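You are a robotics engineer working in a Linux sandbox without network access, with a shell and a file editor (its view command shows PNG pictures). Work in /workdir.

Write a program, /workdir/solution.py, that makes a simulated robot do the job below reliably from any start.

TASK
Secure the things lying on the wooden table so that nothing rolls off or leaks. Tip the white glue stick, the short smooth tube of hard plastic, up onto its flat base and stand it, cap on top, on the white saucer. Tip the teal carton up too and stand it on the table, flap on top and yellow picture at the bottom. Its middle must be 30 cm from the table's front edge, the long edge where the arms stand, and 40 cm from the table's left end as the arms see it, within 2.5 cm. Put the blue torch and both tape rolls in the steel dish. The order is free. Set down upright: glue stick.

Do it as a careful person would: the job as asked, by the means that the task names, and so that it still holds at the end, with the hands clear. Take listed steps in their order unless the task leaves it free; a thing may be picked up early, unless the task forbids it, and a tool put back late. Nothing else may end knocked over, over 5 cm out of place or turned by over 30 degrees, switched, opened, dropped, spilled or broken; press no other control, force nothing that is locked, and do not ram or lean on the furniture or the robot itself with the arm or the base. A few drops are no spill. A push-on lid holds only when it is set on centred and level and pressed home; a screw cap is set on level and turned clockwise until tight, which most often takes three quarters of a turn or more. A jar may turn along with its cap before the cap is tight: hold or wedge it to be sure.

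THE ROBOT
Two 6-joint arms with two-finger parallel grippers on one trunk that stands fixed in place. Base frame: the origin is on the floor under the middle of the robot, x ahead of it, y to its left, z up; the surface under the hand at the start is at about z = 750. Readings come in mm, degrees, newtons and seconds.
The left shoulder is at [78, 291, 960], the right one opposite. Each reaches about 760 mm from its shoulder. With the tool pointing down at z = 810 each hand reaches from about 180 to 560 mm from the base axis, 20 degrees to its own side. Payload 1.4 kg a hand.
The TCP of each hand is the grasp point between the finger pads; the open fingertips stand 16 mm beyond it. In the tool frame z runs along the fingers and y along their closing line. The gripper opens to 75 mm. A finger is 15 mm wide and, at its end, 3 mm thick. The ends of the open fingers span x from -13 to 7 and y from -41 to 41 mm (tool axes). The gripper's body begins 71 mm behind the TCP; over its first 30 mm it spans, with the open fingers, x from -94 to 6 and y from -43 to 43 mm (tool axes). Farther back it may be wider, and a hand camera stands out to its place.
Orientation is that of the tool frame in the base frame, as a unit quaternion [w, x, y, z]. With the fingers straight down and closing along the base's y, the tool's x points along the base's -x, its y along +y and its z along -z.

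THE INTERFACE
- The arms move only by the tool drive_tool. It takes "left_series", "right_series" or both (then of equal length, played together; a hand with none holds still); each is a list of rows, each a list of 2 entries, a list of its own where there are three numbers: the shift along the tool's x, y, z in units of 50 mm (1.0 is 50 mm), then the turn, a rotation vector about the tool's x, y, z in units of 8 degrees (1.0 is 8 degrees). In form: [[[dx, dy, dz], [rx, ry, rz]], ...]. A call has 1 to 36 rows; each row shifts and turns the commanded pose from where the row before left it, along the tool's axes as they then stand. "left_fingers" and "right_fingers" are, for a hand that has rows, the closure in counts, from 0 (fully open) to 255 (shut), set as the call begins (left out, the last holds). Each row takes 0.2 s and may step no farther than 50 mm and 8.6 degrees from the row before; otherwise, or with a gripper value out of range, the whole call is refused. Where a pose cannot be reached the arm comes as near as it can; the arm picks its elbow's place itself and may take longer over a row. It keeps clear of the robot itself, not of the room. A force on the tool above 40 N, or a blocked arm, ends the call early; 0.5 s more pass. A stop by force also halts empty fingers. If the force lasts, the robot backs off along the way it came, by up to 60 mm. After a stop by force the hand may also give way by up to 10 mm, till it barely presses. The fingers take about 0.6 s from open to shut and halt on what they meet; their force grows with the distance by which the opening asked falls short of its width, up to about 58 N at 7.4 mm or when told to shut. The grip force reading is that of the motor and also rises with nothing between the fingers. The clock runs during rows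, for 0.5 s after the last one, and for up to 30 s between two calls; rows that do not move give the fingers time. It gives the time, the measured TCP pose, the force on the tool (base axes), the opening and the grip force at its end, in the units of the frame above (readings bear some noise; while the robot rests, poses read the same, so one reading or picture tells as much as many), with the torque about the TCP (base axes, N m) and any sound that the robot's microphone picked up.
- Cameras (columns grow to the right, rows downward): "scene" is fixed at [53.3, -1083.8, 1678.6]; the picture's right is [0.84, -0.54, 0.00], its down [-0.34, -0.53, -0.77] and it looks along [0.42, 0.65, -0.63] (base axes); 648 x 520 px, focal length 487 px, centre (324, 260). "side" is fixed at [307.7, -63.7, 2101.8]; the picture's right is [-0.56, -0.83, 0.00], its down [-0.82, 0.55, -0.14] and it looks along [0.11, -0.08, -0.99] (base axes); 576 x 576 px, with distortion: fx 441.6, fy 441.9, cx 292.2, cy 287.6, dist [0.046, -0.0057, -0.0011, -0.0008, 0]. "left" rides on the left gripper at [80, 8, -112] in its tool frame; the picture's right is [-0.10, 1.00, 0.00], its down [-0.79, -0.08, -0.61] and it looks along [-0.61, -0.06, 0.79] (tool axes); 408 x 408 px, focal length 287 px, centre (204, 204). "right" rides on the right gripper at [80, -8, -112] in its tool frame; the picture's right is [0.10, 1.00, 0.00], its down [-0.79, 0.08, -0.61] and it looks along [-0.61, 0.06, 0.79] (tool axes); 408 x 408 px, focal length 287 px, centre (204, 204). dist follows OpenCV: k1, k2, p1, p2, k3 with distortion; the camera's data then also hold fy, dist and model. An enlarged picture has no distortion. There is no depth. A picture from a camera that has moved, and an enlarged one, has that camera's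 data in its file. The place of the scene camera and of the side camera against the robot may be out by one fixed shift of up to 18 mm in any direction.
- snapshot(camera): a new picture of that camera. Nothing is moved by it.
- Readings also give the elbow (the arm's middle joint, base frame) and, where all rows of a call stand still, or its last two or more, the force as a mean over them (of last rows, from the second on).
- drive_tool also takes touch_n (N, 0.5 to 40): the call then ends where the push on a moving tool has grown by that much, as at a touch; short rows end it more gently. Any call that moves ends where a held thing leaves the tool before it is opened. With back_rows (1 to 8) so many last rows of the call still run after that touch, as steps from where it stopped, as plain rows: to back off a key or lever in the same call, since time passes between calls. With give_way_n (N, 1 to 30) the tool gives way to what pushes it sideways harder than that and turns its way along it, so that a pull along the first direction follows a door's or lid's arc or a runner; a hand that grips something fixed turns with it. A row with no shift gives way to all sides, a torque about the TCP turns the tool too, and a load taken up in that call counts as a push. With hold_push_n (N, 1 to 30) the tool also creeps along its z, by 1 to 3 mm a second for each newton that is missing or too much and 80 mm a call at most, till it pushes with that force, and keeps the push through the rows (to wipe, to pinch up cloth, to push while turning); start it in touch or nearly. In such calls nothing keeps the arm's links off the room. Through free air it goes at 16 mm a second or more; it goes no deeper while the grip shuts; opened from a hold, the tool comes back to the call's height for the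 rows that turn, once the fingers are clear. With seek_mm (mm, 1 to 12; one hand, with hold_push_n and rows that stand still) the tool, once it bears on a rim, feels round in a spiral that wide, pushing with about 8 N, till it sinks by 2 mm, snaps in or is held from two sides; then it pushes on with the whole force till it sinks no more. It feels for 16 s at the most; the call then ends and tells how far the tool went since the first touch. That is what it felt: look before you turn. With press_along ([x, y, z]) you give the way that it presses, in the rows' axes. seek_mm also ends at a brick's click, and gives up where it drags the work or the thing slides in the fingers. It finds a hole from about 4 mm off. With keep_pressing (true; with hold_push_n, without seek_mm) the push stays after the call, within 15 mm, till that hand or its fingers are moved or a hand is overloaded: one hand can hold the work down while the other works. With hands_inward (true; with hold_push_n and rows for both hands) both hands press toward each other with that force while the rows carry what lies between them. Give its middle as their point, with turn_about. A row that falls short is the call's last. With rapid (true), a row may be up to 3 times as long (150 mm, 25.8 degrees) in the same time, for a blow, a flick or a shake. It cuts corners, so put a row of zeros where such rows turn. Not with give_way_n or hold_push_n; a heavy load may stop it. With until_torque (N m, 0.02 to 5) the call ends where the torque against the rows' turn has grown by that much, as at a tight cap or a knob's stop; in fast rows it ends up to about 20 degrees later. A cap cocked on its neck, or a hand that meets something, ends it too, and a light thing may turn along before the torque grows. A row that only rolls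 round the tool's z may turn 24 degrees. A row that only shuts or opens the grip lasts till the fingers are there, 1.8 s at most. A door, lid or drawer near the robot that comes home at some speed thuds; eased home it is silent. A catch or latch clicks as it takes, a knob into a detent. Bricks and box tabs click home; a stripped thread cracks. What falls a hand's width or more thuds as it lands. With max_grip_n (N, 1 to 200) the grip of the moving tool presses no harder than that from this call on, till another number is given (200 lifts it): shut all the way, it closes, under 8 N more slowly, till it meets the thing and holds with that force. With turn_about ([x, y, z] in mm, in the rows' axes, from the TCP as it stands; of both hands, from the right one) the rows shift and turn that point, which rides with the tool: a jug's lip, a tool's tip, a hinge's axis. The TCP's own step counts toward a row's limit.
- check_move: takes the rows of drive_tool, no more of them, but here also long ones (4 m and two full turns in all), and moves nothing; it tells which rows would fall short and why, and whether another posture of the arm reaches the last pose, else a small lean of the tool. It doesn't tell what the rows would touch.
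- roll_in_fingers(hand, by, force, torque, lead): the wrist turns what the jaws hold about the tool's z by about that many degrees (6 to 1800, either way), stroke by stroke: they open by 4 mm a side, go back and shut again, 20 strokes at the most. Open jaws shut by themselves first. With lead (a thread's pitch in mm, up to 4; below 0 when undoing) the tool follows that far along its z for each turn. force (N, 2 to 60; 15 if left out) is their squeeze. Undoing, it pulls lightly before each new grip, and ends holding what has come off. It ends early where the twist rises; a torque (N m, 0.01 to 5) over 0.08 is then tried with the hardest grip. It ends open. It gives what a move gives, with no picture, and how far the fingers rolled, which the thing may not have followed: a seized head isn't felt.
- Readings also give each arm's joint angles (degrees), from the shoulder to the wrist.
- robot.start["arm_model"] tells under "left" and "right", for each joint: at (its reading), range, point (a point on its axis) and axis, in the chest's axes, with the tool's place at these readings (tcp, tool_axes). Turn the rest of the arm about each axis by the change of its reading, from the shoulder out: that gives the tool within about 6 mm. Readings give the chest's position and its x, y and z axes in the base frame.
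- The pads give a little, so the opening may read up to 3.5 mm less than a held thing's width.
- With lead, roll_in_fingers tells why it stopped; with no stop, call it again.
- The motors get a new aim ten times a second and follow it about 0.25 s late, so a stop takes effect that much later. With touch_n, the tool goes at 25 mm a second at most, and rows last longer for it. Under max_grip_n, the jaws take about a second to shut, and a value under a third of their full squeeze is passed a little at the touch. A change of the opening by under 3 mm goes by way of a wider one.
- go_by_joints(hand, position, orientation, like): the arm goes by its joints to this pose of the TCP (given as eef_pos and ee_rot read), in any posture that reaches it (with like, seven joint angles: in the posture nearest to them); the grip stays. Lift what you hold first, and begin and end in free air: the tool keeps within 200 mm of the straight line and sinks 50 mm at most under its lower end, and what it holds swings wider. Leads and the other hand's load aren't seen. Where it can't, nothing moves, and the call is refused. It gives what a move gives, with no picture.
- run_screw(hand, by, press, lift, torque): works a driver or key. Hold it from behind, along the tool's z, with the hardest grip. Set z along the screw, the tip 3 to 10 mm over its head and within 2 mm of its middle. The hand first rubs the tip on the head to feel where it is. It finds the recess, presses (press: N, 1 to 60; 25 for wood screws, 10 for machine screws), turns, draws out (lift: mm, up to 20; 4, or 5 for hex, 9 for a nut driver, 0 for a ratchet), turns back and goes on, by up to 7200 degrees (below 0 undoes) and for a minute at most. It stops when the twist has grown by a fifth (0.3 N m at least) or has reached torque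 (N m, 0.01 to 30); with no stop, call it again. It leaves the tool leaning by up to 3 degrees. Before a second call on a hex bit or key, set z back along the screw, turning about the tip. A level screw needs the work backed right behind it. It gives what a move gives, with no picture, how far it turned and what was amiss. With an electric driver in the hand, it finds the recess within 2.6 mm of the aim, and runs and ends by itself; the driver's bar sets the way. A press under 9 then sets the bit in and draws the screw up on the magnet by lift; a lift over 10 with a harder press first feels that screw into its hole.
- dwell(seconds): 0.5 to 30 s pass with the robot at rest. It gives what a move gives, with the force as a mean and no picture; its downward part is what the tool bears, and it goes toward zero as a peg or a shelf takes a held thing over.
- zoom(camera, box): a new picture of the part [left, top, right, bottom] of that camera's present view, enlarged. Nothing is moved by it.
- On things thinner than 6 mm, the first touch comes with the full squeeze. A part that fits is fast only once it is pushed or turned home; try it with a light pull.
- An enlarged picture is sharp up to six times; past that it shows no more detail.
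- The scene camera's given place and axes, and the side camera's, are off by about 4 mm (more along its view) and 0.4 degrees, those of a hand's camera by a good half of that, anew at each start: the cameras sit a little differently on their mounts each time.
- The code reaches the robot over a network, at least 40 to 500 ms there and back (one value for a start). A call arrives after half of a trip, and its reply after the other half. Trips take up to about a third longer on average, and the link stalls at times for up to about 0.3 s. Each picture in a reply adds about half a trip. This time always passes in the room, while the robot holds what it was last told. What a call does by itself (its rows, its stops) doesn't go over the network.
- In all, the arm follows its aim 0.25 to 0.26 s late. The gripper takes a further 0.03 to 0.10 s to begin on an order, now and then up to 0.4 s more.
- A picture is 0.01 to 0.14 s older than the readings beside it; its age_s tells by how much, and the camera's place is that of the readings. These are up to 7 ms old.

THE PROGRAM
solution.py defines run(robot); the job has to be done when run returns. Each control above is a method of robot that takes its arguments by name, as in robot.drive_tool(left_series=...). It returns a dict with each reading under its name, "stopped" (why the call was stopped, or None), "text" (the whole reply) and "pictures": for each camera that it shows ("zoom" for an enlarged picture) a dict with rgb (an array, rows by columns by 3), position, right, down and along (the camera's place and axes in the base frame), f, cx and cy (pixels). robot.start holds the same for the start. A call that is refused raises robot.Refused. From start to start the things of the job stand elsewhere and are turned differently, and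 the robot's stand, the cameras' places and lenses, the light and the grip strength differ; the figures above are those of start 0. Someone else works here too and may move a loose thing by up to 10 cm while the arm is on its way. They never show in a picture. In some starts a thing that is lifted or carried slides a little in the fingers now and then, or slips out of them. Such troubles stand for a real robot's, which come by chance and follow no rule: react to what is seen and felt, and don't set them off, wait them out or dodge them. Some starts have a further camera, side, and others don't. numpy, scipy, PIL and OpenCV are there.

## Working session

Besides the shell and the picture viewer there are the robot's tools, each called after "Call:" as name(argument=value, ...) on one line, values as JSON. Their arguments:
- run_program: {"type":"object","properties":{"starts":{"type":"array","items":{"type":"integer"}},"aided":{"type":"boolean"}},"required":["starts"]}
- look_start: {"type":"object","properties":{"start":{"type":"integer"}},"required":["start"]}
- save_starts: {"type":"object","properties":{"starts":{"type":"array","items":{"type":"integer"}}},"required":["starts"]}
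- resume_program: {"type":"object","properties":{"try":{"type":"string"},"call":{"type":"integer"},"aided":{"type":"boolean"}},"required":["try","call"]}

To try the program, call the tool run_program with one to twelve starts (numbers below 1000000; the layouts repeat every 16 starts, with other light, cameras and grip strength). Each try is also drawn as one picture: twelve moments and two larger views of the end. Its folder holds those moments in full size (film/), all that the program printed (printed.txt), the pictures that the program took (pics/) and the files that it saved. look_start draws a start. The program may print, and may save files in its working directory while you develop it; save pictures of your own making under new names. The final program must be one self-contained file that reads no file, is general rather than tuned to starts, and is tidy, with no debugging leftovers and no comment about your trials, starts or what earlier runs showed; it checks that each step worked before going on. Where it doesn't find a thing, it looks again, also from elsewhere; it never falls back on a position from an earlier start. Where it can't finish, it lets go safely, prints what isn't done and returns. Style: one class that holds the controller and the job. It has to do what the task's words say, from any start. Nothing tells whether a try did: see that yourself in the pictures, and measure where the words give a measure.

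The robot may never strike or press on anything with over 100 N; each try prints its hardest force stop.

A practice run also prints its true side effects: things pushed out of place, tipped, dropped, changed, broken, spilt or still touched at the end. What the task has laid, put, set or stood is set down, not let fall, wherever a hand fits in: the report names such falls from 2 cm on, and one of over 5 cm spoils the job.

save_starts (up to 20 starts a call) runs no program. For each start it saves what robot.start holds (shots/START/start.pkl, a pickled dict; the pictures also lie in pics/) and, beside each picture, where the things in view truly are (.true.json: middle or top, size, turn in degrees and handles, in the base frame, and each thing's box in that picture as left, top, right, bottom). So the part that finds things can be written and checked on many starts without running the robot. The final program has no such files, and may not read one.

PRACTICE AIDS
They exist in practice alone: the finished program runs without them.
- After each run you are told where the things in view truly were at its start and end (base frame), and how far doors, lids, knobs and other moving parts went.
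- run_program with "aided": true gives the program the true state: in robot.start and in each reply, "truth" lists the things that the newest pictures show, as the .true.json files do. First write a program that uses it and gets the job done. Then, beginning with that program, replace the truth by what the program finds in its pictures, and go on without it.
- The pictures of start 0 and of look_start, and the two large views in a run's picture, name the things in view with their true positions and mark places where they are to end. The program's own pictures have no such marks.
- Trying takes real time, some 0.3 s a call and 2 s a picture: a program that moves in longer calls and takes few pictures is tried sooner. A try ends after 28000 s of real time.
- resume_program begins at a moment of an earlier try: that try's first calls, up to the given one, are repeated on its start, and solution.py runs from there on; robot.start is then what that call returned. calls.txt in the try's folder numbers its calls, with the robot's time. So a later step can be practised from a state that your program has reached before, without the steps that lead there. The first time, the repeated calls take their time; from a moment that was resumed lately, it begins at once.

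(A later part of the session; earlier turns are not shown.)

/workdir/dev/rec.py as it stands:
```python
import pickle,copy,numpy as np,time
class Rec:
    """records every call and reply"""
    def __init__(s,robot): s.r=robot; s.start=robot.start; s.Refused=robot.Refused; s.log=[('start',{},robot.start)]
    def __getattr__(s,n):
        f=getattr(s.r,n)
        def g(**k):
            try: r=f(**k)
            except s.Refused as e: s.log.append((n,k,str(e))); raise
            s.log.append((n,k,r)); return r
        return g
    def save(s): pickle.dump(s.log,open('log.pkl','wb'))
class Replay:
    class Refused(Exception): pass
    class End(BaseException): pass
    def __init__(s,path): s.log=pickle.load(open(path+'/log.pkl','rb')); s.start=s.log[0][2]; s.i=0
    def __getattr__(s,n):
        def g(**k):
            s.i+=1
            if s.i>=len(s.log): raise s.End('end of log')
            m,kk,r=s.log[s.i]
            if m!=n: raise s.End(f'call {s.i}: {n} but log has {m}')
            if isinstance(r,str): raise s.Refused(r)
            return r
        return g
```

View /workdir/pics/t.png

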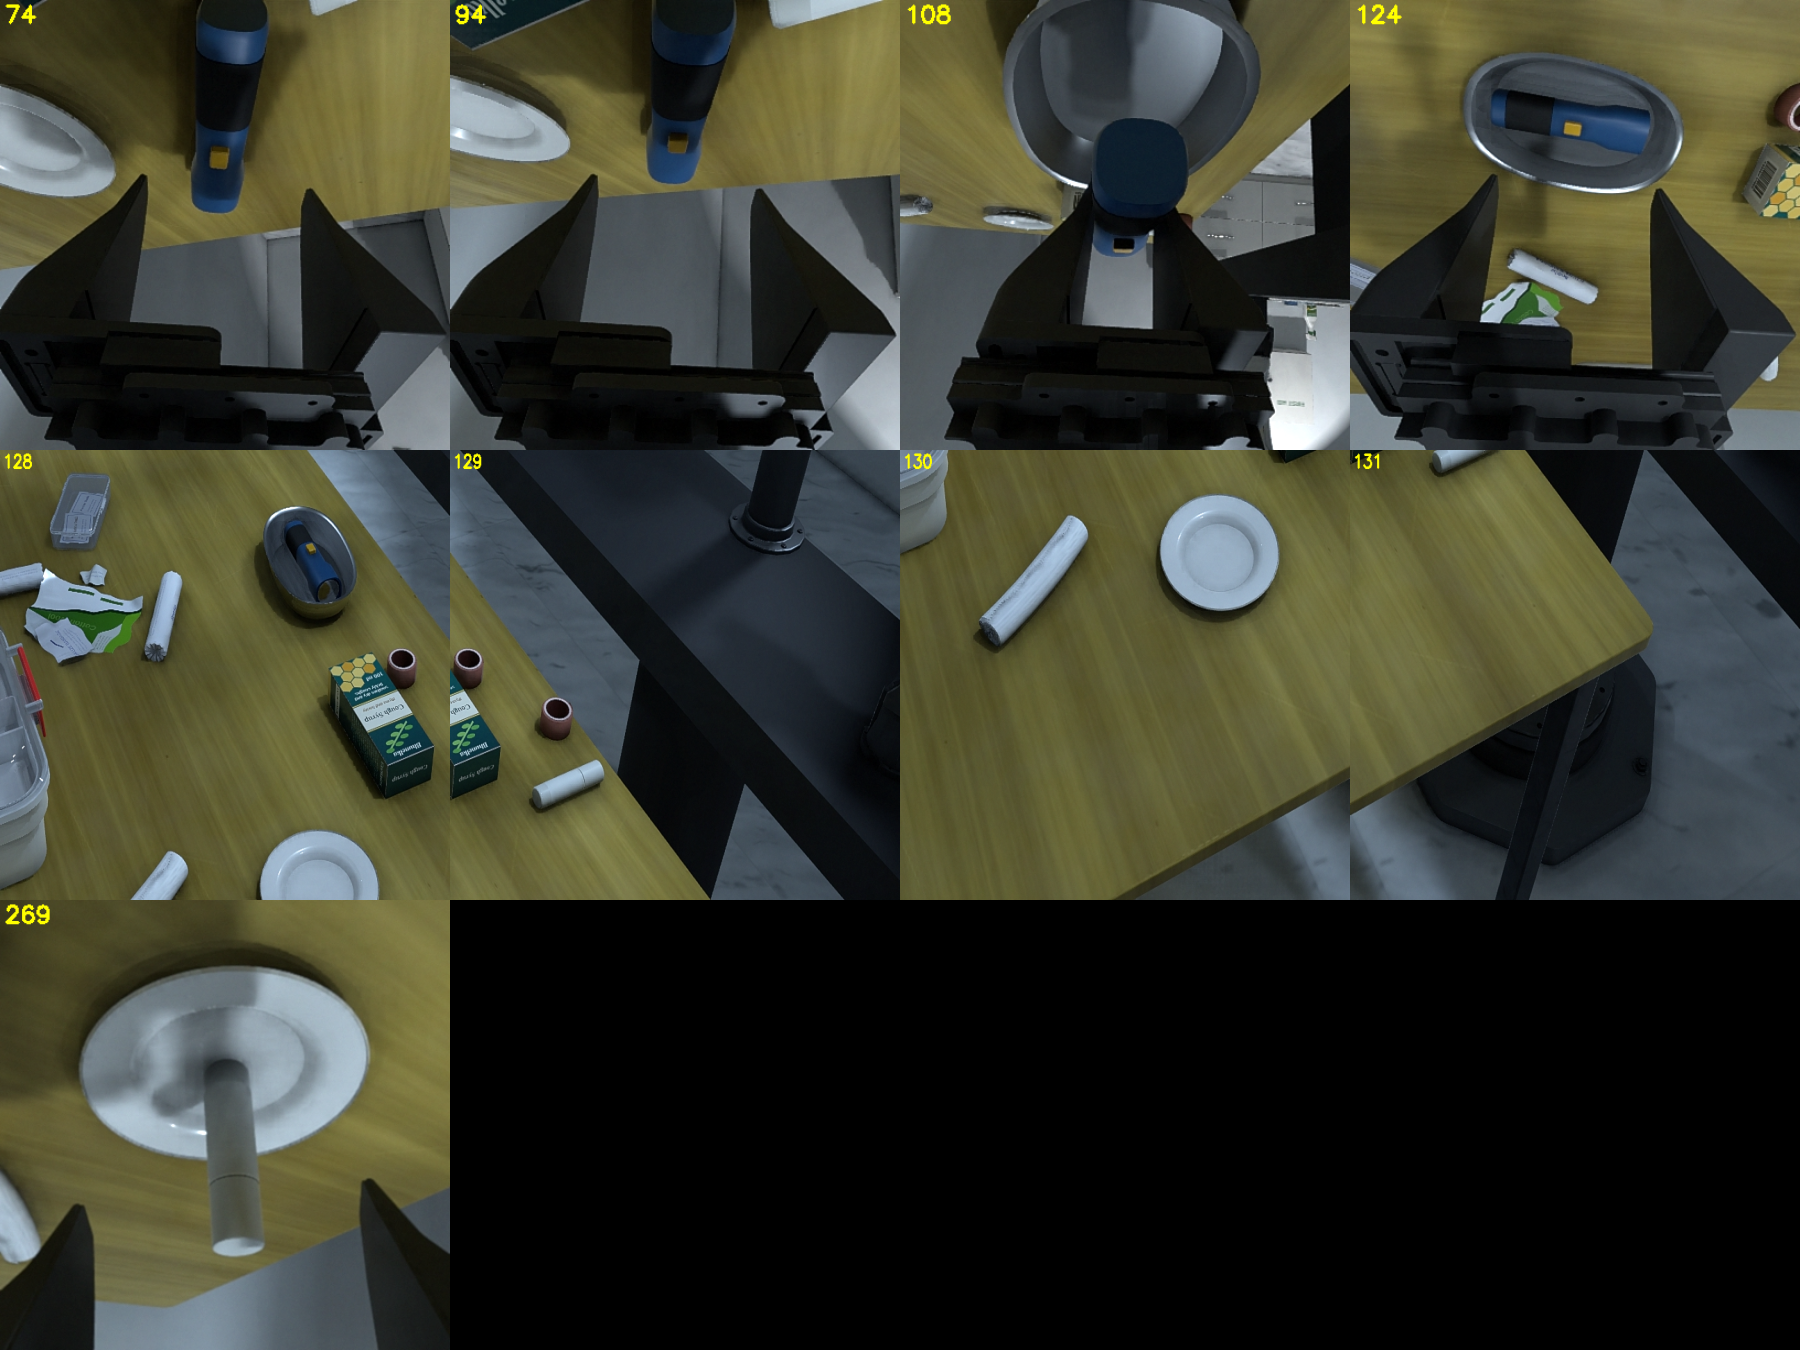

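```bash
cd /workdir/dev; cat src/20_motion.py; cat dbg.py; cat build.sh
```

```text
    # ---------------------------------------------------------------- motion

    def ask(self, control, **arguments):
        """Call one of the robot's controls; a refusal is a trouble like any other."""
        try:
            return control(**arguments)
        except self.robot.Refused as refusal:
            raise self.Trouble(f"a call was refused: {refusal}") from None

    def send(self, side, poses, **options):
        """Command one row for each of these poses."""
        steps = np.linalg.inv(np.concatenate([self.aim[side][None], poses[:-1]])) @ poses
        rows = np.stack([steps[:, :3, 3] / 50, self.turn_of(steps) / 8], 1).tolist()
        self.reading = self.ask(self.robot.drive_tool, **{side + "_series": rows}, **options)
        self.aim[side] = poses[-1]
        if self.reading["stopped"] or "out of reach" in self.reading["text"]:
            self.aim[side], self.bias[side] = self.read_pose(side), np.zeros(6)
            raise self.Trouble(f"the {side} arm stopped: {self.reading['stopped'] or 'out of reach'}")

    def follow(self, side, corners, stride=32.0):
        """Go through these joint angles at an even pace, leading each joint by its friction."""
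        corners = np.vstack([self.joints(side), corners])
        share = np.linspace(0, len(corners) - 1, 30 * len(corners))
        fine = np.stack([np.interp(share, np.arange(len(corners)), column) for column in corners.T], 1)
        poses = self.forward(side, fine)[0]
        steps = np.linalg.inv(poses[:-1]) @ poses[1:]
        cost = np.maximum(np.linalg.norm(steps[:, :3, 3], axis=1) / stride,
                          np.linalg.norm(self.turn_of(steps), axis=1) / min(5.5, stride / 4))
        cost = np.r_[0, np.cumsum(cost + 1e-9)]
        count = int(cost[-1]) + 3
        pace = np.minimum(1, np.minimum(np.arange(1, count + 1), np.arange(count, 0, -1)) / 2)
        marks = np.cumsum(pace) / pace.sum() * cost[-1]
        path = np.stack([np.interp(marks, cost, column) for column in fine.T], 1)
        way = np.clip(np.diff(path, axis=0, prepend=corners[:1]) / (0.12 * pace / min(pace.sum(), 4))[:, None], -1, 1)
        path = path + self.bias[side] + FRICTION * way
        gap = self.inverse(side, self.aim[side])[0] - path[0]
        lead_in = path[0] + gap * np.linspace(1, 0, int(abs(gap).sum() / 4) + 2)[1:-1, None]
        poses = self.forward(side, np.clip(np.vstack([lead_in, path]), self.low + 0.2, self.high - 0.2))[0]
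        for first in range(0, len(poses), 36):
            self.send(side, poses[first:first + 36])

    def straight(self, side, target):
        """Take the tool along a straight line to a pose."""
        start = self.tool(side)
        step = np.r_[(target - start)[:3, 3], self.turn_of(target @ np.linalg.inv(start))]
        self.follow(side, self.joints_for(side, self.nudge(start, np.linspace(0, step, 7)[1:]))[0], 14)

    def settle(self, side, target, tolerance=2.0):
        """Work off what friction and load have left between the tool and its target; returns what remains."""
        wanted, miss = self.joints_for(side, target)[0], np.inf
        for attempt in range(5):
            tool = self.tool(side)
            before, miss = miss, np.linalg.norm((target - tool)[:3, 3])
            skew = np.linalg.norm(self.turn_of(target @ np.linalg.inv(tool)))
            if miss > max(12, 0.85 * before) or np.linalg.norm(self.reading[side + "_ft_force"]) > 26:
                raise self.Trouble(f"something is in the way of the {side} arm")
            if attempt == 4 or max(miss, 1.5 * skew) < tolerance:
                return miss
            self.bias[side] = np.clip(self.bias[side] + 0.6 * (wanted - self.joints(side)), -2, 2)
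            self.follow(side, wanted)

    def close_in(self, side, target, way, start, end):
        """Settle at a gap before a pose, then close in step by step to another gap, or until the hand is held up.

        Returns the gap that is left then, or None if nothing was in the way.
        """
        def go(gap):
            self.straight(side, self.pose(gap * way) @ target)
            return way @ (self.tool(side) - target)[:3, 3]

        go(start)
        self.settle(side, self.pose(start * way) @ target)
        asked, left, stall = start, way @ (self.tool(side) - target)[:3, 3], 0
        while left > end + 2 and asked > end - 20:
            # The steps get shorter as the pose comes near, the more so if it is to be passed.
            step = 4 if stall else np.clip(0.5 * left if end else min(0.45 * left + 5, left), 4, 15)
            asked -= step
            before, left = left, go(asked)
            stall = 0 if before - left > 0.6 * step else stall + step - (before - left)
            # Friction holds the hand up too for a while, so the farther from the pose, the clearer the sign has to be.
            if stall > (5 if way @ self.reading[side + "_ft_force"] > 6.5 else np.interp(left, (3, 8), (4.5, 11))):
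                return left
        return None

    def set_fingers(self, side, opening, squeeze=200):
        """Open or shut the fingers with the arm at rest."""
        if min(opening, self.reading[side + "_width"] + 2) < OPENING:
            counts = int(round(255 * (1 - min(opening / OPENING, 1))))
            self.send(side, np.array([self.aim[side]] * 3), **{side + "_fingers": counts}, max_grip_n=squeeze)

    def jump(self, side, joints):
        """Go by the joints through free air; this also makes the commanded pose known exactly."""
        target = self.forward(side, joints)[0]
        with suppress(self.robot.Refused):
            self.reading = self.robot.go_by_joints(
                hand=side, position=target[:3, 3].tolist(), like=np.insert(joints, 2, 0).tolist(),
                orientation=np.roll(Rotation.from_matrix(target[:3, :3]).as_quat(), 1).tolist())
            self.aim[side], self.bias[side] = self.read_pose(side) if self.reading["stopped"] else target, np.zeros(6)

    def travel(self, side, joints, heights, load=None):
        """Go to these joint angles on the lowest arch that keeps the arm and its load clear."""
        if self.joints(side)[0] < READY[0] - 45:
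            self.follow(side, READY)
        start, share = self.joints(side), np.linspace(0, 1, 33)[1:, None]
        arch = np.sqrt(np.abs(np.sin(np.pi * share)))
        points = self.hand_points(self.reading[side + "_width"])
        points = points if load is None else np.r_[points, load]
        ways = []
        for rise, draw_in in product((0, 3, 6, 9, 13, 18, 25, 35), (0, 0.7)):
            path = start + (joints - start) * share ** 2 * (3 - 2 * share) + rise * arch * [0, -1, draw_in, 0, 0, 0]
            path = np.clip(path, self.low + 1.5, self.high - 1.5)
            room = self.room(side, path[:-1], points, heights, sink=10 * arch[:-1])
            ways.append((room.min() + 0.2 * room.mean() - 0.02 * rise, room.min(), path))
        _, room, path = max(ways, key=lambda way: way[0])
        if room < min(self.room(side, start[None], points, heights)[0] - 4, -1):
            raise self.Trouble(f"the {side} arm finds no clear way")
        self.follow(side, path, 32 if load is None else 24)

    def park(self, side):
        """Take an arm up and out of the scene camera's view."""
        if abs(self.joints(side) - PARKED).max() > 5:
            self.travel(side, READY, self.heights())
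            self.jump(side, READY)
            self.follow(side, PARKED)
from rec import Rec
from dbgcls import make_debug
def run(robot):
    import traceback
    R=Rec(robot); j=make_debug(TableJob,globals())(R)
    try: j.work()
    except Exception: print(traceback.format_exc()[-900:])
    finally: R.save(); j.finish()
#!/bin/bash
# usage: build.sh [experiment file]; without one, the plain solution
cd /workdir/dev; cat src/*.py > core.py
if [ -n "$1" ]; then (cat core.py; echo; echo "import sys; sys.path.insert(0,'/workdir/dev')"; cat $1) > ../solution.py; else cp core.py ../solution.py; fi
```

```bash
cd /workdir/dev; cat src/50_things.py
```

```text
    # ---------------------------------------------------------------- finding things

    @staticmethod
    def ring(power, count=32):
        """Points round a section of half widths 1."""
        angles = np.linspace(0, 2 * np.pi, count, endpoint=False)
        points = np.c_[np.cos(angles), np.sin(angles)]
        return points / (abs(points) ** power).sum(1, keepdims=True) ** (1 / power)

    def model(self, name):
        """A thing that is not yet found, with the corners of its shape and points and normals on its skin."""
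        thing = self.Thing(name, **SHAPES[name])
        rings, section = np.array(thing.rings, float), self.ring(thing.power)
        thing.length, thing.half = np.ptp(rings[:, 0]), rings[:, 1:].max(0)
        thing.corners = np.vstack([np.c_[section * ring[1:], np.full(32, ring[0])] for ring in rings])
        section = section[::2]
        outward = np.sign(section) * abs(section) ** (thing.power - 1)
        outward = np.c_[outward / np.linalg.norm(outward, axis=1, keepdims=True), np.zeros(16)]
        skin = [(section * [np.interp(z, rings[:, 0], half) for half in rings.T[1:]], z, outward)
                for z in np.linspace(rings[0, 0], rings[-1, 0], int(thing.length / 11) + 3)]
        skin += [(section * ring[1:] * share, ring[0] + share * way / 5, np.tile(way * Z, (16, 1)))
                 for ring, way in ((rings[0], -1), (rings[-1], 1)) for share in (0.4, 0.86)]
        thing.skin = np.vstack([np.c_[across, np.full(16, z)] for across, z, _ in skin])
        thing.normals = np.vstack([normals for _, _, normals in skin])
        thing.rests = [self.pose(height * Z, tilt * Y) @ self.pose(turn=spin * Z) for spin, tilt, height in thing.rests]
        return thing

    def silhouette(self, shot, points):
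        mask = np.zeros(shot.rgb.shape[:2], np.uint8)
        spots = np.clip(self.project(shot, points[(points - shot.pose[:3, 3]) @ shot.pose[:3, 2] > 10]), -5000, 5000)
        return cv2.fillConvexPoly(mask, cv2.convexHull(np.int32(spots)), 1) if len(spots) else mask

    def colours(self, shot):
        """Masks of the picture's colours, judged against the wood so that the light doesn't matter."""
        if not hasattr(shot, "masks"):
            wood = shot.rgb[self.is_wood(shot.rgb)]
            if len(wood) > 3000 or shot.camera not in self.wood:
                self.wood[shot.camera] = np.median(wood, 0) if len(wood) else np.array([67, 64, 36])
            rgb = (cv2.GaussianBlur(shot.rgb, (0, 0), 0.7) + 0.5) / self.wood[shot.camera]
            light = rgb[..., 1]
            reddish, bluish = np.log(rgb[..., 0] / light), np.log(rgb[..., 2] / light)
            warmth = reddish + 0.22 * bluish
            seen = cv2.erode(np.uint8(shot.rgb.any(-1)), np.ones((3, 3))) > 0
            for part in getattr(shot, "hidden", ()):
                seen[cv2.dilate(self.silhouette(shot, part), np.ones((11, 11))) > 0] = False
            pink, blue = (warmth > 0.19) & (bluish > 0.05), (warmth < -0.16) & (bluish > 0.55 - 0.3 * reddish)
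            teal = (warmth < -0.11) & (bluish > 0.14) & ~blue
            grey = (bluish > 0.35) & ~(pink | blue | teal)
            masks = dict(pink=pink, blue=blue, teal=teal, grey=grey, pale=grey & (light > 0.55),
                         dark=(bluish > 0.26) & (light < 0.75) & ~(pink | blue), cool=(reddish < -0.1) & ~grey,
                         unwood=grey | pink | blue | teal, unteal=~teal, seen=seen)
            shot.masks = {name: np.uint8(mask & seen) for name, mask in masks.items()}
            shot.light = np.float32(np.log(light))
        return shot.masks

    def canvas(self, shot, thing, pose=None):
        """Layers of a picture: the thing's colours, the brightness, where it can show, and its telling colour."""
        masks = self.colours(shot)
        telling, seen = masks[thing.colours[0]], masks["seen"].copy()
        fill = np.max([masks[name] for name in thing.colours], 0)
        if pose is not None:
            for other in self.things:
                if other is thing or other.pose is None or other.hollow:
                    continue
                near, far = (np.linalg.norm((place - shot.pose)[:2, 3]) for place in (other.pose, pose))
                if other.held or near < far - 15:
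                    seen[self.silhouette(shot, self.carry(other.pose, other.corners)) > 0] = 0
            if not thing.hollow and self.inside(self.dish, pose[:3, 3], 8):
                # The steel mirrors all but the telling colour, and the dish's wall hides the rest.
                fill = telling = cv2.morphologyEx(telling, cv2.MORPH_CLOSE, np.ones((9, 9)))
                seen *= self.silhouette(shot, self.carry(self.dish.pose, self.dish.corners * [0.92, 0.9, 1]))
        return np.dstack([fill, shot.light, seen, telling])

    def outline(self, shot, thing, pose, count):
        """Points on the thing's outline as the camera sees it, and the outward direction at each."""
        corners = self.carry(pose, thing.corners)
        spots = self.project(shot, corners)
        order = cv2.convexHull(np.float32(spots), returnPoints=False)[:, 0]
        order = np.r_[order, order[0]]
        run = np.r_[0, np.cumsum(np.linalg.norm(np.diff(spots[order], axis=0), axis=1))]
        marks = (np.arange(count) + 0.5) / count * run[-1]
        index = np.searchsorted(run, marks) - 1
        first, edge = corners[order[index]], np.diff(corners[order], axis=0)[index]
        points = first + edge * ((marks - run[index]) / np.diff(run)[index])[:, None]
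        outward = np.cross(edge, points - shot.pose[:3, 3])
        outward *= np.sign((outward * (points - corners.mean(0))).sum(1, keepdims=True))
        return points, outward / np.linalg.norm(outward, axis=1, keepdims=True)

    def matches(self, shot, canvas, thing, pose, shifts, gap, count=48):
        """How well outline and colour bands match the picture, from 0 to 1, for the pose under each shift."""
        def under(image, points):
            return self.sample(image, self.project(shot, shifts[:, None] + points))

        points, outward = self.outline(shot, thing, pose, count)
        depth = gap * np.resize([1, 0.4], count)[:, None] * outward
        inner, outer = under(canvas, points - depth), under(canvas, points + depth)
        filled = np.maximum(inner[..., 0], (points - pose[:3, 3]) @ pose[:3, 2] < thing.yellow)
        edge = np.max([1 - outer[..., 0], inner[..., 3] - outer[..., 3],
                       0.5 * np.minimum(1, abs(inner[..., 1] - outer[..., 1]) / 0.3)], 0)
        match = (filled * edge * outer[..., 2]).sum(1) / np.maximum(outer[..., 2].sum(1), 0.45 * count)
        toward = (shot.pose[:3, 3] - pose[:3, 3]) @ pose[:3, :3]
        for low, high, colour, share in thing.bands:
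            band = (thing.skin[:, 2] > low) & (thing.skin[:, 2] < high)
            facing = thing.normals[band] @ toward / np.linalg.norm(toward)
            if facing.max() < 0.04:
                continue
            points = self.carry(pose, thing.skin[band][facing >= 0.7 * facing.max()])
            seen = under(canvas, points)[..., 2]
            found = (under(shot.masks[colour], points) * seen).sum(1)
            match *= 0.4 + 0.6 * np.minimum(1, (found + 1) / (share * seen.sum(1) + 1))
        return match

    def refine(self, shot, thing, pose):
        """The best match near a resting pose."""
        canvas = self.canvas(shot, thing, pose)
        grid = np.array(list(product(range(-3, 4), range(-3, 4), [0])))
        reach = np.linalg.norm(thing.corners @ pose[:2, :3].T, axis=1).max()
        turns = [0] if thing.power == 2 and abs(pose[2, 2]) > 0.95 else range(-3, 4)
        for step in (3, 1.5, 0.7):
            trials = np.outer(turns, Z) * np.degrees(step / reach)
            found = np.array([self.matches(shot, canvas, thing, self.nudge(pose, np.r_[0, 0, 0, turn]),
                                           grid * step, 1 + 1.2 * step, 96) for turn in trials])
            weights = np.exp((found - found.max()) / 0.012)
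            pose = self.nudge(pose, np.r_[weights.sum(0) @ grid * step, weights.sum(1) @ trials] / weights.sum())
        return pose, self.matches(shot, canvas, thing, pose, np.zeros((1, 3)), 3.5, 96)[0]

    def seam(self, shot, pose):
        """How clearly the seam of the glue stick's cap shows on the side of z; below zero if on the other."""
        toward = (shot.pose[:3, 3] - pose[:3, 3]) @ pose[:3, :3]
        around = np.arctan2(toward[1], toward[0]) + np.radians(np.arange(-40, 41, 10))
        along = np.arange(-24, 24.1, 0.25)
        points = 10 * np.c_[np.cos(around), np.sin(around), 0 * around][:, None] + along[:, None] * Z
        light = self.sample(np.log(shot.rgb.sum(-1) + 1), self.project(shot, self.carry(pose, points)))
        # The seam runs all round, unlike the print.
        dip = np.percentile(np.minimum(np.roll(light, 8, 1), np.roll(light, -8, 1)) - light, 25, axis=0)
        ahead, behind = (dip[abs(along - seam) < 4.5].max(initial=0) for seam in (14.8, -14.8))
        return ahead - behind

    def share_seen(self, shot, thing, pose):
        """How much of the thing's outline would show in the picture."""
        outline = self.outline(shot, thing, pose, 48)[0]
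        return self.sample(self.canvas(shot, thing, pose), self.project(shot, outline))[:, 2].mean()

    def drift(self, thing, pose):
        """How far the thing's farthest corner would have to go to this pose."""
        return np.linalg.norm(self.carry(pose, thing.corners) - self.carry(thing.pose, thing.corners), axis=1).max()

    def inside(self, vessel, points, margin=0.0):
        """Which points are over the dish or saucer, at least a margin in from its rim."""
        if vessel.pose is None:
            return np.zeros(points.shape[:-1], bool)
        local = (points - vessel.pose[:3, 3]) @ vessel.pose[:3, :2]
        return (abs(local / (vessel.half - margin)) ** vessel.power).sum(-1) < 1

    def on_saucer(self, thing, pose):
        return thing is self.stick and pose is not None and self.inside(self.saucer, pose[:3, 3])

    def floor(self, points):
        """The height of what a thing would rest on there."""
        return TABLE + sum(vessel.hollow[-1][2] * self.inside(vessel, points, 8) for vessel in (self.dish, self.saucer))

    def on_table(self, points):
        """How far points are in from the table's front edge and left end, whichever is less."""
        return (((points - self.corner[:3, 3]) @ self.corner[:3, :2]) * [1, -1]).min(-1)

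    @staticmethod
    def map_places(pitch):
        """A grid of points on the mapped part of the table."""
        rows, columns = np.indices((int(MAP[2] / pitch), int(MAP[3] / pitch)))
        return np.stack([MAP[0] + pitch * rows, MAP[1] + pitch * columns, np.full(rows.shape, TABLE)], -1)

    def search(self, shot, thing, allowed):
        """The best match of a thing that rests anywhere in the picture where it is allowed: pose and match."""
        canvas, size = self.canvas(shot, thing), max(thing.length, 2 * thing.half.max())
        pitch = np.clip(thing.half.min() / 2.5, 4, 9)
        places = self.map_places(pitch)
        shape = places.shape[:2]
        places[..., 2] = TABLE if thing.hollow else self.floor(places)
        free = (self.on_table(places) > -10) & allowed(places)
        best = (None, 0.0)
        for rest in thing.rests:
            middle = TABLE + self.carry(rest, thing.corners)[:, 2].mean()
            filled, _, _, telling = cv2.split(self.from_above(shot, canvas, MAP[:2], shape, pitch, middle))
            wide, narrow = int(size / 2 / pitch) | 1, int(2 * thing.half.min() / pitch) | 1
            seeds = places[free & (cv2.blur(telling, (wide, wide)) > 0.1) & (cv2.blur(filled, (narrow, narrow)) > 0.35)]
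            cells = np.floor(seeds[:, :2] / (0.2 * np.linalg.norm(shot.pose[:3, 3] - seeds[:1]) + 30)) @ [1000, 1]
            upright = abs(rest[2, 2]) > 0.9
            span = 1 if upright and thing.power == 2 else 360 if len(thing.bands) > 1 and not upright else 180
            found, tried = [], []
            for cell in np.unique(cells):
                group = seeds[cells == cell]
                for heading in np.arange(0, span, np.degrees(2.6 * pitch / size)):
                    pose = self.pose(group.mean(0), heading * Z) @ rest
                    fits = self.matches(shot, canvas, thing, pose, group - group.mean(0), 1.4 * pitch, 40)
                    found.append((fits.max(), self.pose(group[fits.argmax()], heading * Z) @ rest))
            for fit, pose in sorted(found, key=lambda item: -item[0]):
                if len(tried) < 4 and fit > 0.15 and all(abs(pose - other)[:3, 3].max() > 15
                                                         or abs(pose - other)[:3, :3].max() > 0.5 for other in tried):
                    tried.append(pose)
                    best = max(best, self.confirm(shot, thing, pose, new=True), key=lambda item: item[1])
        return best

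    def confirm(self, shot, thing, pose, new=False):
        """Refine a resting thing's pose; a new find has to show well, and a new glue stick the seam of its cap."""
        pose, match = self.refine(shot, thing, pose)
        if new:
            match *= min(self.share_seen(shot, thing, pose) / 0.8, 1)
        if thing is not self.stick:
            return pose, match
        seam = self.seam(shot, pose)
        if seam < (0 if new else -0.05):
            pose = pose @ self.pose(turn=180 * X)
        return pose, match * (min(0.4 + abs(seam) / 0.05, 1) if new else 1)

    def contrasts(self, views, pose, shifts, count=48):
        """How much of the glue stick's outline runs along steps in brightness in the views, under each shift."""
        steps = shown = 0
        for shot, canvas in views:
            points, outward = self.outline(shot, self.stick, pose, count)
            onward = np.cross(outward, points - shot.pose[:3, 3])
            onward /= np.linalg.norm(onward, axis=1, keepdims=True)
            inner, outer, behind, ahead = (self.sample(canvas, self.project(shot, shifts[:, None] + points + 2.5 * way))
                                           for way in (-outward, outward, -onward, onward))
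            across, along = abs(inner - outer)[..., 1], abs(behind - ahead)[..., 1]
            seen = inner[..., 2] * outer[..., 2]
            steps = steps + (seen * inner[..., 0] * (across - along) / (across + along + 0.02)).sum(1)
            shown = shown + seen.sum(1)
        return 2 * steps / np.maximum(shown, 1.6 * count)

    def search_saucer(self, shots):
        """The glue stick's best match, standing or lying on the saucer; white on white is told by its edges."""
        stick, middle = self.stick, self.saucer.pose[:3, 3]
        shifts = np.array([(x, y, 0) for x, y in product(range(-57, 58, 3), repeat=2) if np.hypot(x, y) < 58])
        radii, _, rises = np.array(self.saucer.hollow[::-1]).T
        trials = [(self.pose(middle + rises[0] * Z) @ stick.rests[1], shifts[np.linalg.norm(shifts, axis=1) < 26])]
        for heading in range(0, 180, 6):
            poses = self.pose(middle, heading * Z) @ self.pose(turn=np.arange(74, 107, 4)[:, None] * Y)
            axes = self.carry(poses, np.outer(np.linspace(-40, 40, 11), Z)) - middle
            under = np.interp(np.linalg.norm((shifts[:, None, None] + axes)[..., :2], axis=-1), radii, rises, right=0)
            rise = (under - axes[..., 2]).max(-1) + stick.half[0]
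            # In each place it lies at the tilt that brings its middle lowest.
            trials += [(pose, (shifts + rise[:, [k]] * Z)[rise.argmin(1) == k]) for k, pose in enumerate(poses)]
        views = [(shot, self.canvas(shot, stick, trials[0][0])) for shot in shots]
        best = (trials[0][0], 0.0)
        for pose, shifts in (trial for trial in trials if len(trial[1])):
            fits = self.contrasts(views, pose, shifts)
            best = max(best, (self.pose(shifts[fits.argmax()]) @ pose, fits.max()), key=lambda item: item[1])
        pose, match = best
        seam, lying = sum(self.seam(shot, pose) for shot in shots), pose[2, 2] < 0.9
        if seam < (0 if lying else -0.1):
            pose = pose @ self.pose(turn=180 * X)
        # The saucer's own ring looks much like a lying tube, but has no seam.
        return pose, match * (min(0.6 + abs(seam) / 0.1, 1) if lying else 1)

    def find_corner(self, shot):
        """The table top's front left corner, as a pose with x along the left end and y along the front edge."""
        masks = self.colours(shot)
        wood = self.from_above(shot, masks["seen"] - masks["unwood"], MAP[:2], MAP[2:]) > 0.5
        wood = cv2.morphologyEx(np.uint8(wood), cv2.MORPH_OPEN, np.ones((9, 9)))
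        labels, sizes = cv2.connectedComponentsWithStats(wood)[1:3]
        top = labels == 1 + sizes[1:, cv2.CC_STAT_AREA].argmax()
        seen = self.from_above(shot, masks["seen"], MAP[:2], MAP[2:]) > 0.5
        edges = []
        for axis, cells in enumerate((np.c_[top.argmax(0), np.arange(MAP[3])][top.any(0)],
                                      np.c_[np.arange(MAP[2]), MAP[3] - 1 - top[:, ::-1].argmax(1)][top.any(1)])):
            outward = np.array([(-1, 0), (0, 1)][axis])
            cells = cells[seen[tuple(np.clip(cells + 6 * outward, 0, np.array(MAP[2:]) - 1).T)]]
            if len(cells) < 100:
                raise self.Trouble("the table's edges aren't seen")
            points, eye = cells + MAP[:2] - 2 * outward, shot.pose[:3, 3]
            if (eye[:2] - np.median(points, 0)) @ outward > 0:
                # From this side the outline is the lower edge of the board.
                points = points + (points - eye[:2]) * TABLE_THICKNESS / (eye[2] - TABLE)
            edges.append(points)
        front, left = edges
        line = least_squares(lambda line: front[:, 0] - line[0] - line[1] * front[:, 1],
                             [np.median(front[:, 0]), 0], loss="cauchy").x
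        frame = self.pose([line[0], 0, TABLE], -np.degrees(np.arctan(line[1])) * Z)
        self.corner = frame @ self.pose(np.median((left - frame[:2, 3]) @ frame[:2, 1]) * Y)

    def map_clutter(self, shot, lost):
        """How high everything else on the table can be at most, from what it hides of the wood."""
        other = self.colours(shot)["unwood"].copy()
        for thing in self.things:
            if thing.pose is not None and thing not in lost:
                corners = self.carry(thing.pose, thing.corners)
                other[cv2.dilate(self.silhouette(shot, np.r_[corners, corners * [1, 1, 0] + TABLE * Z] if thing.hollow
                                                 else corners), np.ones((15, 15))) > 0] = 0
        places = self.map_places(2)
        shape = places.shape[:2]
        solid = np.uint8((self.on_table(places) > 6) & (self.from_above(shot, other, MAP[:2], shape, 2, TABLE) > 0.5))
        solid = cv2.morphologyEx(solid, cv2.MORPH_OPEN, np.ones((4, 4))) > 0
        self.clutter = np.zeros(shape, np.float32)
        for height in TABLE + np.arange(8, 160, 8):
            self.clutter[solid] = height
            solid &= self.from_above(shot, other, MAP[:2], shape, 2, height) > 0.5
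```

```bash
cd /workdir/dev; cat dbgcls.py; ./build.sh dbg.py; cat t60.py; cat t21.py
```

```text
import numpy as np, cv2, time, pickle, os
from types import SimpleNamespace
from viz import draw
def make_debug(Base,G,outdir='.'):
    np.set_printoptions(precision=1,suppress=True,linewidth=200)
    class D(Base):
        def __init__(s,r):
            s.lines=[]; s.n=0; s.t0=time.process_time(); s.insearch=False; s.states=[]; super().__init__(r)
        def log(s,*a,show=False):
            n=len(s.robot.log) if not hasattr(type(s.robot),'End') else s.robot.i
            t=' '.join(str(x) for x in a); s.lines.append(f"[{n} t={s.reading['clock']:.0f} cpu={time.process_time()-s.t0:.0f}] "+t)
            if show: print(t)
        def finish(s):
            open(outdir+'/dbg.txt','w').write('\n'.join(s.lines)+'\n'); pickle.dump(s.states,open(outdir+'/states.pkl','wb'))
        def rel(s,p): return (p[:3,3]-s.corner[:3,3])@s.corner[:3,:3]
        def save(s,shot,things,tag):
            im=draw(s,shot,things)
            for part in getattr(shot,'hidden',()):
                cv2.polylines(im,[cv2.convexHull(np.int32(np.clip(s.project(shot,part),-5000,5000)))],True,(255,128,0),1)
            cv2.putText(im,tag,(4,16),0,.55,(0,255,255),2); s.n+=1
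            cv2.imwrite(f'{outdir}/d{s.n:02d}_{shot.camera}.jpg',im)
            sh=SimpleNamespace(**{k:v for k,v in vars(shot).items() if k not in('masks','light')}); sh.rgb=np.uint8(np.clip(shot.rgb,0,255))
            s.states.append(dict(n=s.n,tag=tag,shot=sh,poses=[t.pose for t in s.things],corner=s.corner,wood=dict(s.wood),
                                 tool={k:s.tool(k) for k in('left','right')},move=getattr(s,'mv',None)))
        def find_corner(s,shot):
            super().find_corner(shot); s.log('corner',s.corner[:3,3],s.turn_of(s.corner)[2].round(2),'sights',len(s.sights),show=True)
            for k in s.errors: s.log(k,s.errors[k],len(s.fingertips[k]))
        def search(s,shot,thing,*a):
            s.insearch=True; r=super().search(shot,thing,*a); s.insearch=False
            s.log('  search',shot.camera,thing.name,None if r[0] is None else r[0][:3,3],round(float(r[1]),2)); thing.match=max(r[1],getattr(thing,'match',0)); return r
        def confirm(s,shot,thing,pose,new=False):
            p,m=super().confirm(shot,thing,pose,new)
            if not s.insearch:
                s.log('  confirm',shot.camera,thing.name,p[:3,3],'d',(p-pose)[:2,3],s.turn_of(p@np.linalg.inv(pose))[2].round(1),round(float(m),2))
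                thing.match=m
                if shot.camera!='scene' or shot.rgb.shape[:2]==s.robot.start['pictures']['scene']['rgb'].shape[:2]: s.save(shot,[SimpleNamespace(**{**vars(thing),'pose':p,'match':m})],thing.name)
            return p,m
        def map_clutter(s,shot,lost):
            super().map_clutter(shot,lost)
            if getattr(s,'lastov',None) is shot: return
            s.lastov=shot; s.log('overview lost',[t.name for t in lost],show=bool(lost)); s.save(shot,s.things,'overview')
        def make(s,m):
            a=m.thing.pose@m.grasp; b=m.goal@m.grasp; L=lambda a:round(float(np.degrees(np.arccos(np.clip(-a[2,2],-1,1)))))
            s.cur=m; s.mv=dict(name=m.thing.name,side=m.side,grasp=m.grasp,goal=m.goal,final=m.final,width=m.width)
            s.log(f'{m.thing.name[:5]} {m.side[0]} {"goal" if m.final else "stop"} v{m.value:.2f} lean {L(a)}>{L(b)}',m.goal[:3,3].round(),show=True)
            super().make(m)
        def settle(s,side,target,*a):
            n=len(s.robot.log); d0=(s.tool(side)-target)[:3,3]; r=super().settle(side,target,*a)
            s.log('  settle',d0,'->',(s.tool(side)-target)[:3,3],s.turn_of(s.tool(side)@np.linalg.inv(target)),'calls',len(s.robot.log)-n,'bias',s.bias[side]); return r
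        def straight(s,side,target,*a,**k):
            super().straight(side,target,*a,**k)
            s.log('  straight',target[:3,3],'miss',(s.tool(side)-target)[:3,3],'F',np.array(s.reading[side+'_ft_force']),'w',s.reading[side+'_width'])
        def travel(s,side,joints,*a):
            super().travel(side,joints,*a); s.log('  travel',side,np.array(joints),'miss',s.joints(side)-joints)
        def set_fingers(s,side,o,*a):
            r=super().set_fingers(side,o,*a); s.log('  fingers',round(float(o),1),'->',s.reading[side+'_width'],s.reading[side+'_grip_force'])
            if o==0: s.heldpic(s.cur,'gripped')
        def send(s,*a,**k):
            try: super().send(*a,**k)
            except s.Trouble as e: s.log('  STOP',e); raise
        def learn_from(s,shot,search=False):
            a=s.tool_at(shot.camera,shot.joints); r=super().learn_from(shot,search)
            if s.corner is not None: s.log('  learn',shot.camera,r,(s.tool_at(shot.camera,shot.joints)-a)[:3,3],'left',(shot.pose@np.linalg.inv(s.mount(shot.camera))-s.tool_at(shot.camera,shot.joints))[:3,3])
            return r
        def close_in(s,*a):
            r=super().close_in(*a); s.log('  close_in left',r); return r
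        def heldpic(s,m,tag):
            sh=s.hide_robot(s.picture(m.side)); p=s.tool(m.side)@np.linalg.inv(m.grasp)
            s.save(sh,[SimpleNamespace(**{**vars(m.thing),'pose':p,'match':0})],tag)
            s.states[-1]['truth']=s.robot.log[-1][2].get('truth'); s.states[-1]['width']=s.reading[m.side+'_width']
        def pick(s,m):
            super().pick(m); s.heldpic(m,'lifted')
        def bring(s,m,g):
            super().bring(m,g); s.heldpic(m,'brought')
        def search_saucer(s,shots):
            p,m=super().search_saucer(shots)
            s.log('saucer',None if p is None else (p[:3,3].round(),p[:3,2].round(1)),round(float(m),2),show=True)
            for sh in shots: s.save(sh,[SimpleNamespace(**{**vars(s.stick),'pose':p,'match':m})],'saucer')
            return p,m
        def recover(s,m):
            s.log('RECOVER'); super().recover(m)
    return D
import sys; sys.path.insert(0,'dev')
from t21 import *
import core
low=float(sys.argv[1]); core.SHAPES['tape roll']['lowest']=low
for s in map(int,sys.argv[2:]):
    j=setup(s); out=f'{s}:'; t0=time.time()
    for t in [j.torch,*j.rolls]:
        for k in range(4):
            m=j.plan(t)
            if m is None: out+=f' {t.name[:5]} NONE'; break
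            a=t.pose@m.grasp; lean=np.degrees(np.arccos(-a[2,2]))*np.sign(-a[2,0])
            out+=f' {t.name[:3]}:{m.side[0]}{m.value:.2f}/{lean:.0f}'+('' if m.final else f'>')
            t.pose=m.goal
            if m.final:
                out+=str((np.linalg.inv(j.dish.pose)@t.pose)[:3,3])+('%+.0f'%(35*(np.linalg.inv(j.dish.pose)@t.pose)[1,2]) if t is j.torch else '')
                if t in j.rolls:
                    b=np.linalg.inv(j.dish.pose)@m.goal@m.grasp; out+='h%d'%np.degrees(np.arctan2(b[1,1],b[0,1]))
                t.pose=m.goal.copy(); t.pose[2,3]=j.floor(m.goal[:3,3])+j.resting(t)[2,3]
                break
    print(out,'%.0fs'%(time.time()-t0),flush=True)
import sys; sys.path.insert(0,'dev')
from core import *
import pickle,json,time
np.set_printoptions(precision=0,suppress=True,linewidth=200)
def setup(s):
    d=pickle.load(open(f'shots/{s}/start.pkl','rb')); j=TableJob(SimpleNamespace(start=d)); j.clutter=np.zeros((330,520),np.float32); R=[]
    for t in json.load(open(f'shots/{s}/pics/000_scene.true.json'))['things']+json.load(open(f'shots/{s}/pics/000_side.true.json'))['things']:
        n=t['name']; at=lambda th,c,y:setattr(th,'pose',j.pose([*c[:2],750],y*Z)@th.rests[0])
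        if n=='table top': j.corner=j.pose(np.array(t['top'])+[-465,600,0])
        if 'centre' not in t: continue
        c=np.array(t['centre'])
        if n=='glue stick': at(j.stick,c-[4.25,0,0],180)
        if n=='saucer': at(j.saucer,c,0)
        if n=='steel dressing dish': at(j.dish,c,t['yaw'])
        if n=='pocket torch': at(j.torch,c,t['yaw'])
        if n=='cough syrup carton': at(j.carton,c,90)
        if n=='plaster tape roll' and tuple(c) not in R: at(j.rolls[len(R)],c,0); R.append(tuple(c))
        if 'corners' in t: cv2.fillConvexPoly(j.clutter,np.int32((np.array(t['corners'])[:,1::-1]-MAP[1::-1])/2),t['top_z']+10)
    return j
if __name__=='__main__':
  for s in map(int,sys.argv[1:]):
    j=setup(s); out=f'{s}:'; t0=time.time()
    for t in [j.torch,*j.rolls,j.carton,j.stick]:
        for k in range(4):
            m=j.plan(t)
            if m is None: out+=f' {t.name[:5]} NONE'; break
            a=t.pose@m.grasp; lean=np.degrees(np.arccos(-a[2,2]))*np.sign(-a[2,0])
            out+=f' {t.name[:3]}:{m.side[0]}{m.value:.2f}/{lean:.0f}'+('' if m.final else f'>{m.goal[:2,3]}')
            t.pose=m.goal
            if m.final:
                if t in j.rolls+[j.torch]: out+=str((np.linalg.inv(j.dish.pose)@t.pose)[:3,3])
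                break
    print(out,'%.0fs'%(time.time()-t0))
```

Call:
run_program(starts=[533333,83342])

```text
start 533333: the program ran to its end; ended at 726 s after 357 calls; force stops 0; side effects: none; picture: runs/025_start533333/film.png
truly, at the start (base frame, mm): glue stick middle [314.0, 118.0, 760.0], turned -90.0 degrees; saucer top [543.0, 140.0, 755.0], turned -179.0 degrees; cough syrup carton middle [400.0, 1.0, 771.0], turned 0.0 degrees; table top top [715.0, -250.0, 750.0], turned -90.0 degrees; pocket torch middle [366.0, 204.0, 767.0], turned 0.0 degrees; dressing dish top [364.0, -257.0, 754.0], turned 82.0 degrees; plaster tape roll middle [275.0, 43.0, 762.0], turned 98.0 degrees; plaster tape roll middle [332.0, -63.0, 762.0], turned 73.0 degrees; steel dressing dish middle [364.0, -257.0, 769.0], turned 82.0 degrees; glue stick cap middle [282.0, 118.0, 760.0], turned -90.0 degrees; torch switch middle [369.0, 204.0, 784.0], slid to 0.0 (shut 0.0, open 8.0); carton flap middle [400.0, 73.0, 771.0], turned to -0.0 degrees (shut 0.0, open 88.0); long wrapped bandage middle [566.0, -266.0, 762.0]; saucer middle [543.0, 140.0, 759.0], turned -179.0 degrees
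truly, at the end (base frame, mm): glue stick middle [545.0, 144.0, 791.0], turned 101.0 degrees; saucer top [543.0, 140.0, 755.0], turned -179.0 degrees; cough syrup carton middle [553.0, -51.0, 821.0], turned -140.0 degrees; table top top [715.0, -250.0, 750.0], turned -90.0 degrees; pocket torch middle [353.0, -260.0, 771.0], turned 85.0 degrees; dressing dish top [364.0, -257.0, 754.0], turned 82.0 degrees; plaster tape roll middle [391.0, -230.0, 770.0], turned 41.0 degrees; plaster tape roll middle [386.0, -277.0, 766.0], turned 76.0 degrees
truly, parts that move: torch switch slides from 0 (shut) to 8 (open) mm: 0 at the start, 0 to 0 on the way, 0 at the end; carton flap turns from 0 (shut) to 88 (open) degrees: -0 at the start, -0 to -0 on the way, -0 at the end; clear case lid turns from 0 (shut) to 95 (open) degrees: -0 at the start, -0 to -0 on the way, -0 at the end; red latch turns from 0 (shut) to 70 (open) degrees: 0 at the start, 0 to 0 on the way, 0 at the end; first-aid box lid turns from 0 (shut) to 90 (open) degrees: -0 at the start, -0 to -0 on the way, -0 at the end
corner [244.6 344.7 750. ] 0.01 sights 11
torch l stop v0.87 lean 2>2 [405. 165. 767.]
torch r goal v1.30 lean 27>27 [ 348. -263.  771.]
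tape  r goal v0.90 lean 25>25 [ 380. -285.  766.]
carto r stop v0.93 lean 0>0 [435. -15. 771.]
carto l goal v1.40 lean 20>70 [545. -55. 821.]
glue  l stop v0.91 lean 0>0 [345. 105. 760.]
glue  r goal v1.36 lean 30>60 [541. 135. 796.]
overview lost ['glue stick']
saucer (array([544., 138., 796.]), array([0., 0., 1.])) 0.89
tape  r goal v0.45 lean 20>20 [ 385. -237.  766.]
overview lost ['glue stick']
saucer (array([544., 138., 796.]), array([0., 0., 1.])) 0.97
All is done.

start 83342: the program ran to its end; ended at 799 s after 387 calls; force stops 0; side effects: none; picture: runs/025_start83342/film.png
truly, at the start (base frame, mm): glue stick middle [364.0, 168.0, 760.0], turned -90.0 degrees; saucer top [621.0, 171.0, 755.0], turned -12.0 degrees; cough syrup carton middle [450.0, 51.0, 771.0], turned 0.0 degrees; table top top [765.0, -200.0, 750.0], turned -90.0 degrees; pocket torch middle [352.0, 333.0, 767.0], turned -22.0 degrees; dressing dish top [386.0, -216.0, 754.0], turned 132.0 degrees; plaster tape roll middle [347.0, 7.0, 762.0], turned -75.0 degrees; plaster tape roll middle [396.0, -65.0, 762.0], turned -105.0 degrees; glue stick cap middle [332.0, 168.0, 760.0], turned -90.0 degrees; steel dressing dish middle [386.0, -216.0, 769.0], turned 132.0 degrees; carton flap middle [450.0, 123.0, 771.0], turned to -0.0 degrees (shut 0.0, open 88.0); torch switch middle [355.0, 332.0, 784.0], slid to 0.0 (shut 0.0, open 8.0); long wrapped bandage middle [616.0, -216.0, 762.0]; saucer middle [621.0, 171.0, 759.0], turned -12.0 degrees
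truly, at the end (base frame, mm): glue stick middle [629.0, 169.0, 791.0], turned 98.0 degrees; saucer top [621.0, 171.0, 755.0], turned -12.0 degrees; cough syrup carton middle [607.0, -7.0, 821.0], turned -172.0 degrees; table top top [765.0, -200.0, 750.0], turned -90.0 degrees; pocket torch middle [375.0, -230.0, 771.0], turned -50.0 degrees; dressing dish top [386.0, -225.0, 754.0], turned 132.0 degrees; plaster tape roll middle [384.0, -189.0, 766.0], turned -144.0 degrees; plaster tape roll middle [422.0, -231.0, 766.0], turned -138.0 degrees
truly, parts that move: carton flap turns from 0 (shut) to 88 (open) degrees: -0 at the start, -0 to -0 on the way, -0 at the end; torch switch slides from 0 (shut) to 8 (open) mm: 0 at the start, 0 to 0 on the way, -0 at the end; red latch turns from 0 (shut) to 70 (open) degrees: 0 at the start, 0 to 0 on the way, 0 at the end; clear case lid turns from 0 (shut) to 95 (open) degrees: -0 at the start, -0 to -0 on the way, -0 at the end; first-aid box lid turns from 0 (shut) to 90 (open) degrees: -0 at the start, -0 to -0 on the way, -0 at the end
corner [297.3 403.9 750. ] 0.13 sights 12
torch l goal v1.17 lean 32>32 [ 375. -218.  771.]
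tape  r goal v1.13 lean 25>25 [ 423. -230.  766.]
tape  r goal v0.58 lean 10>10 [ 386. -184.  775.]
carto l goal v0.98 lean 25>65 [598.   5. 821.]
glue  l goal v1.05 lean 45>45 [628. 184. 796.]
Trouble: the glue stick doesn't come to rest where it should.
glue  l goal v0.84 lean 45>45 [628. 184. 796.]
Trouble: the glue stick doesn't come to rest where it should.
glue  l stop v0.90 lean 0>0 [398. 134. 760.]
glue  l goal v1.36 lean 30>60 [623. 176. 796.]
overview lost ['glue stick']
saucer (array([629., 173., 796.]), array([0., 0., 1.])) 0.83
All is done.
```

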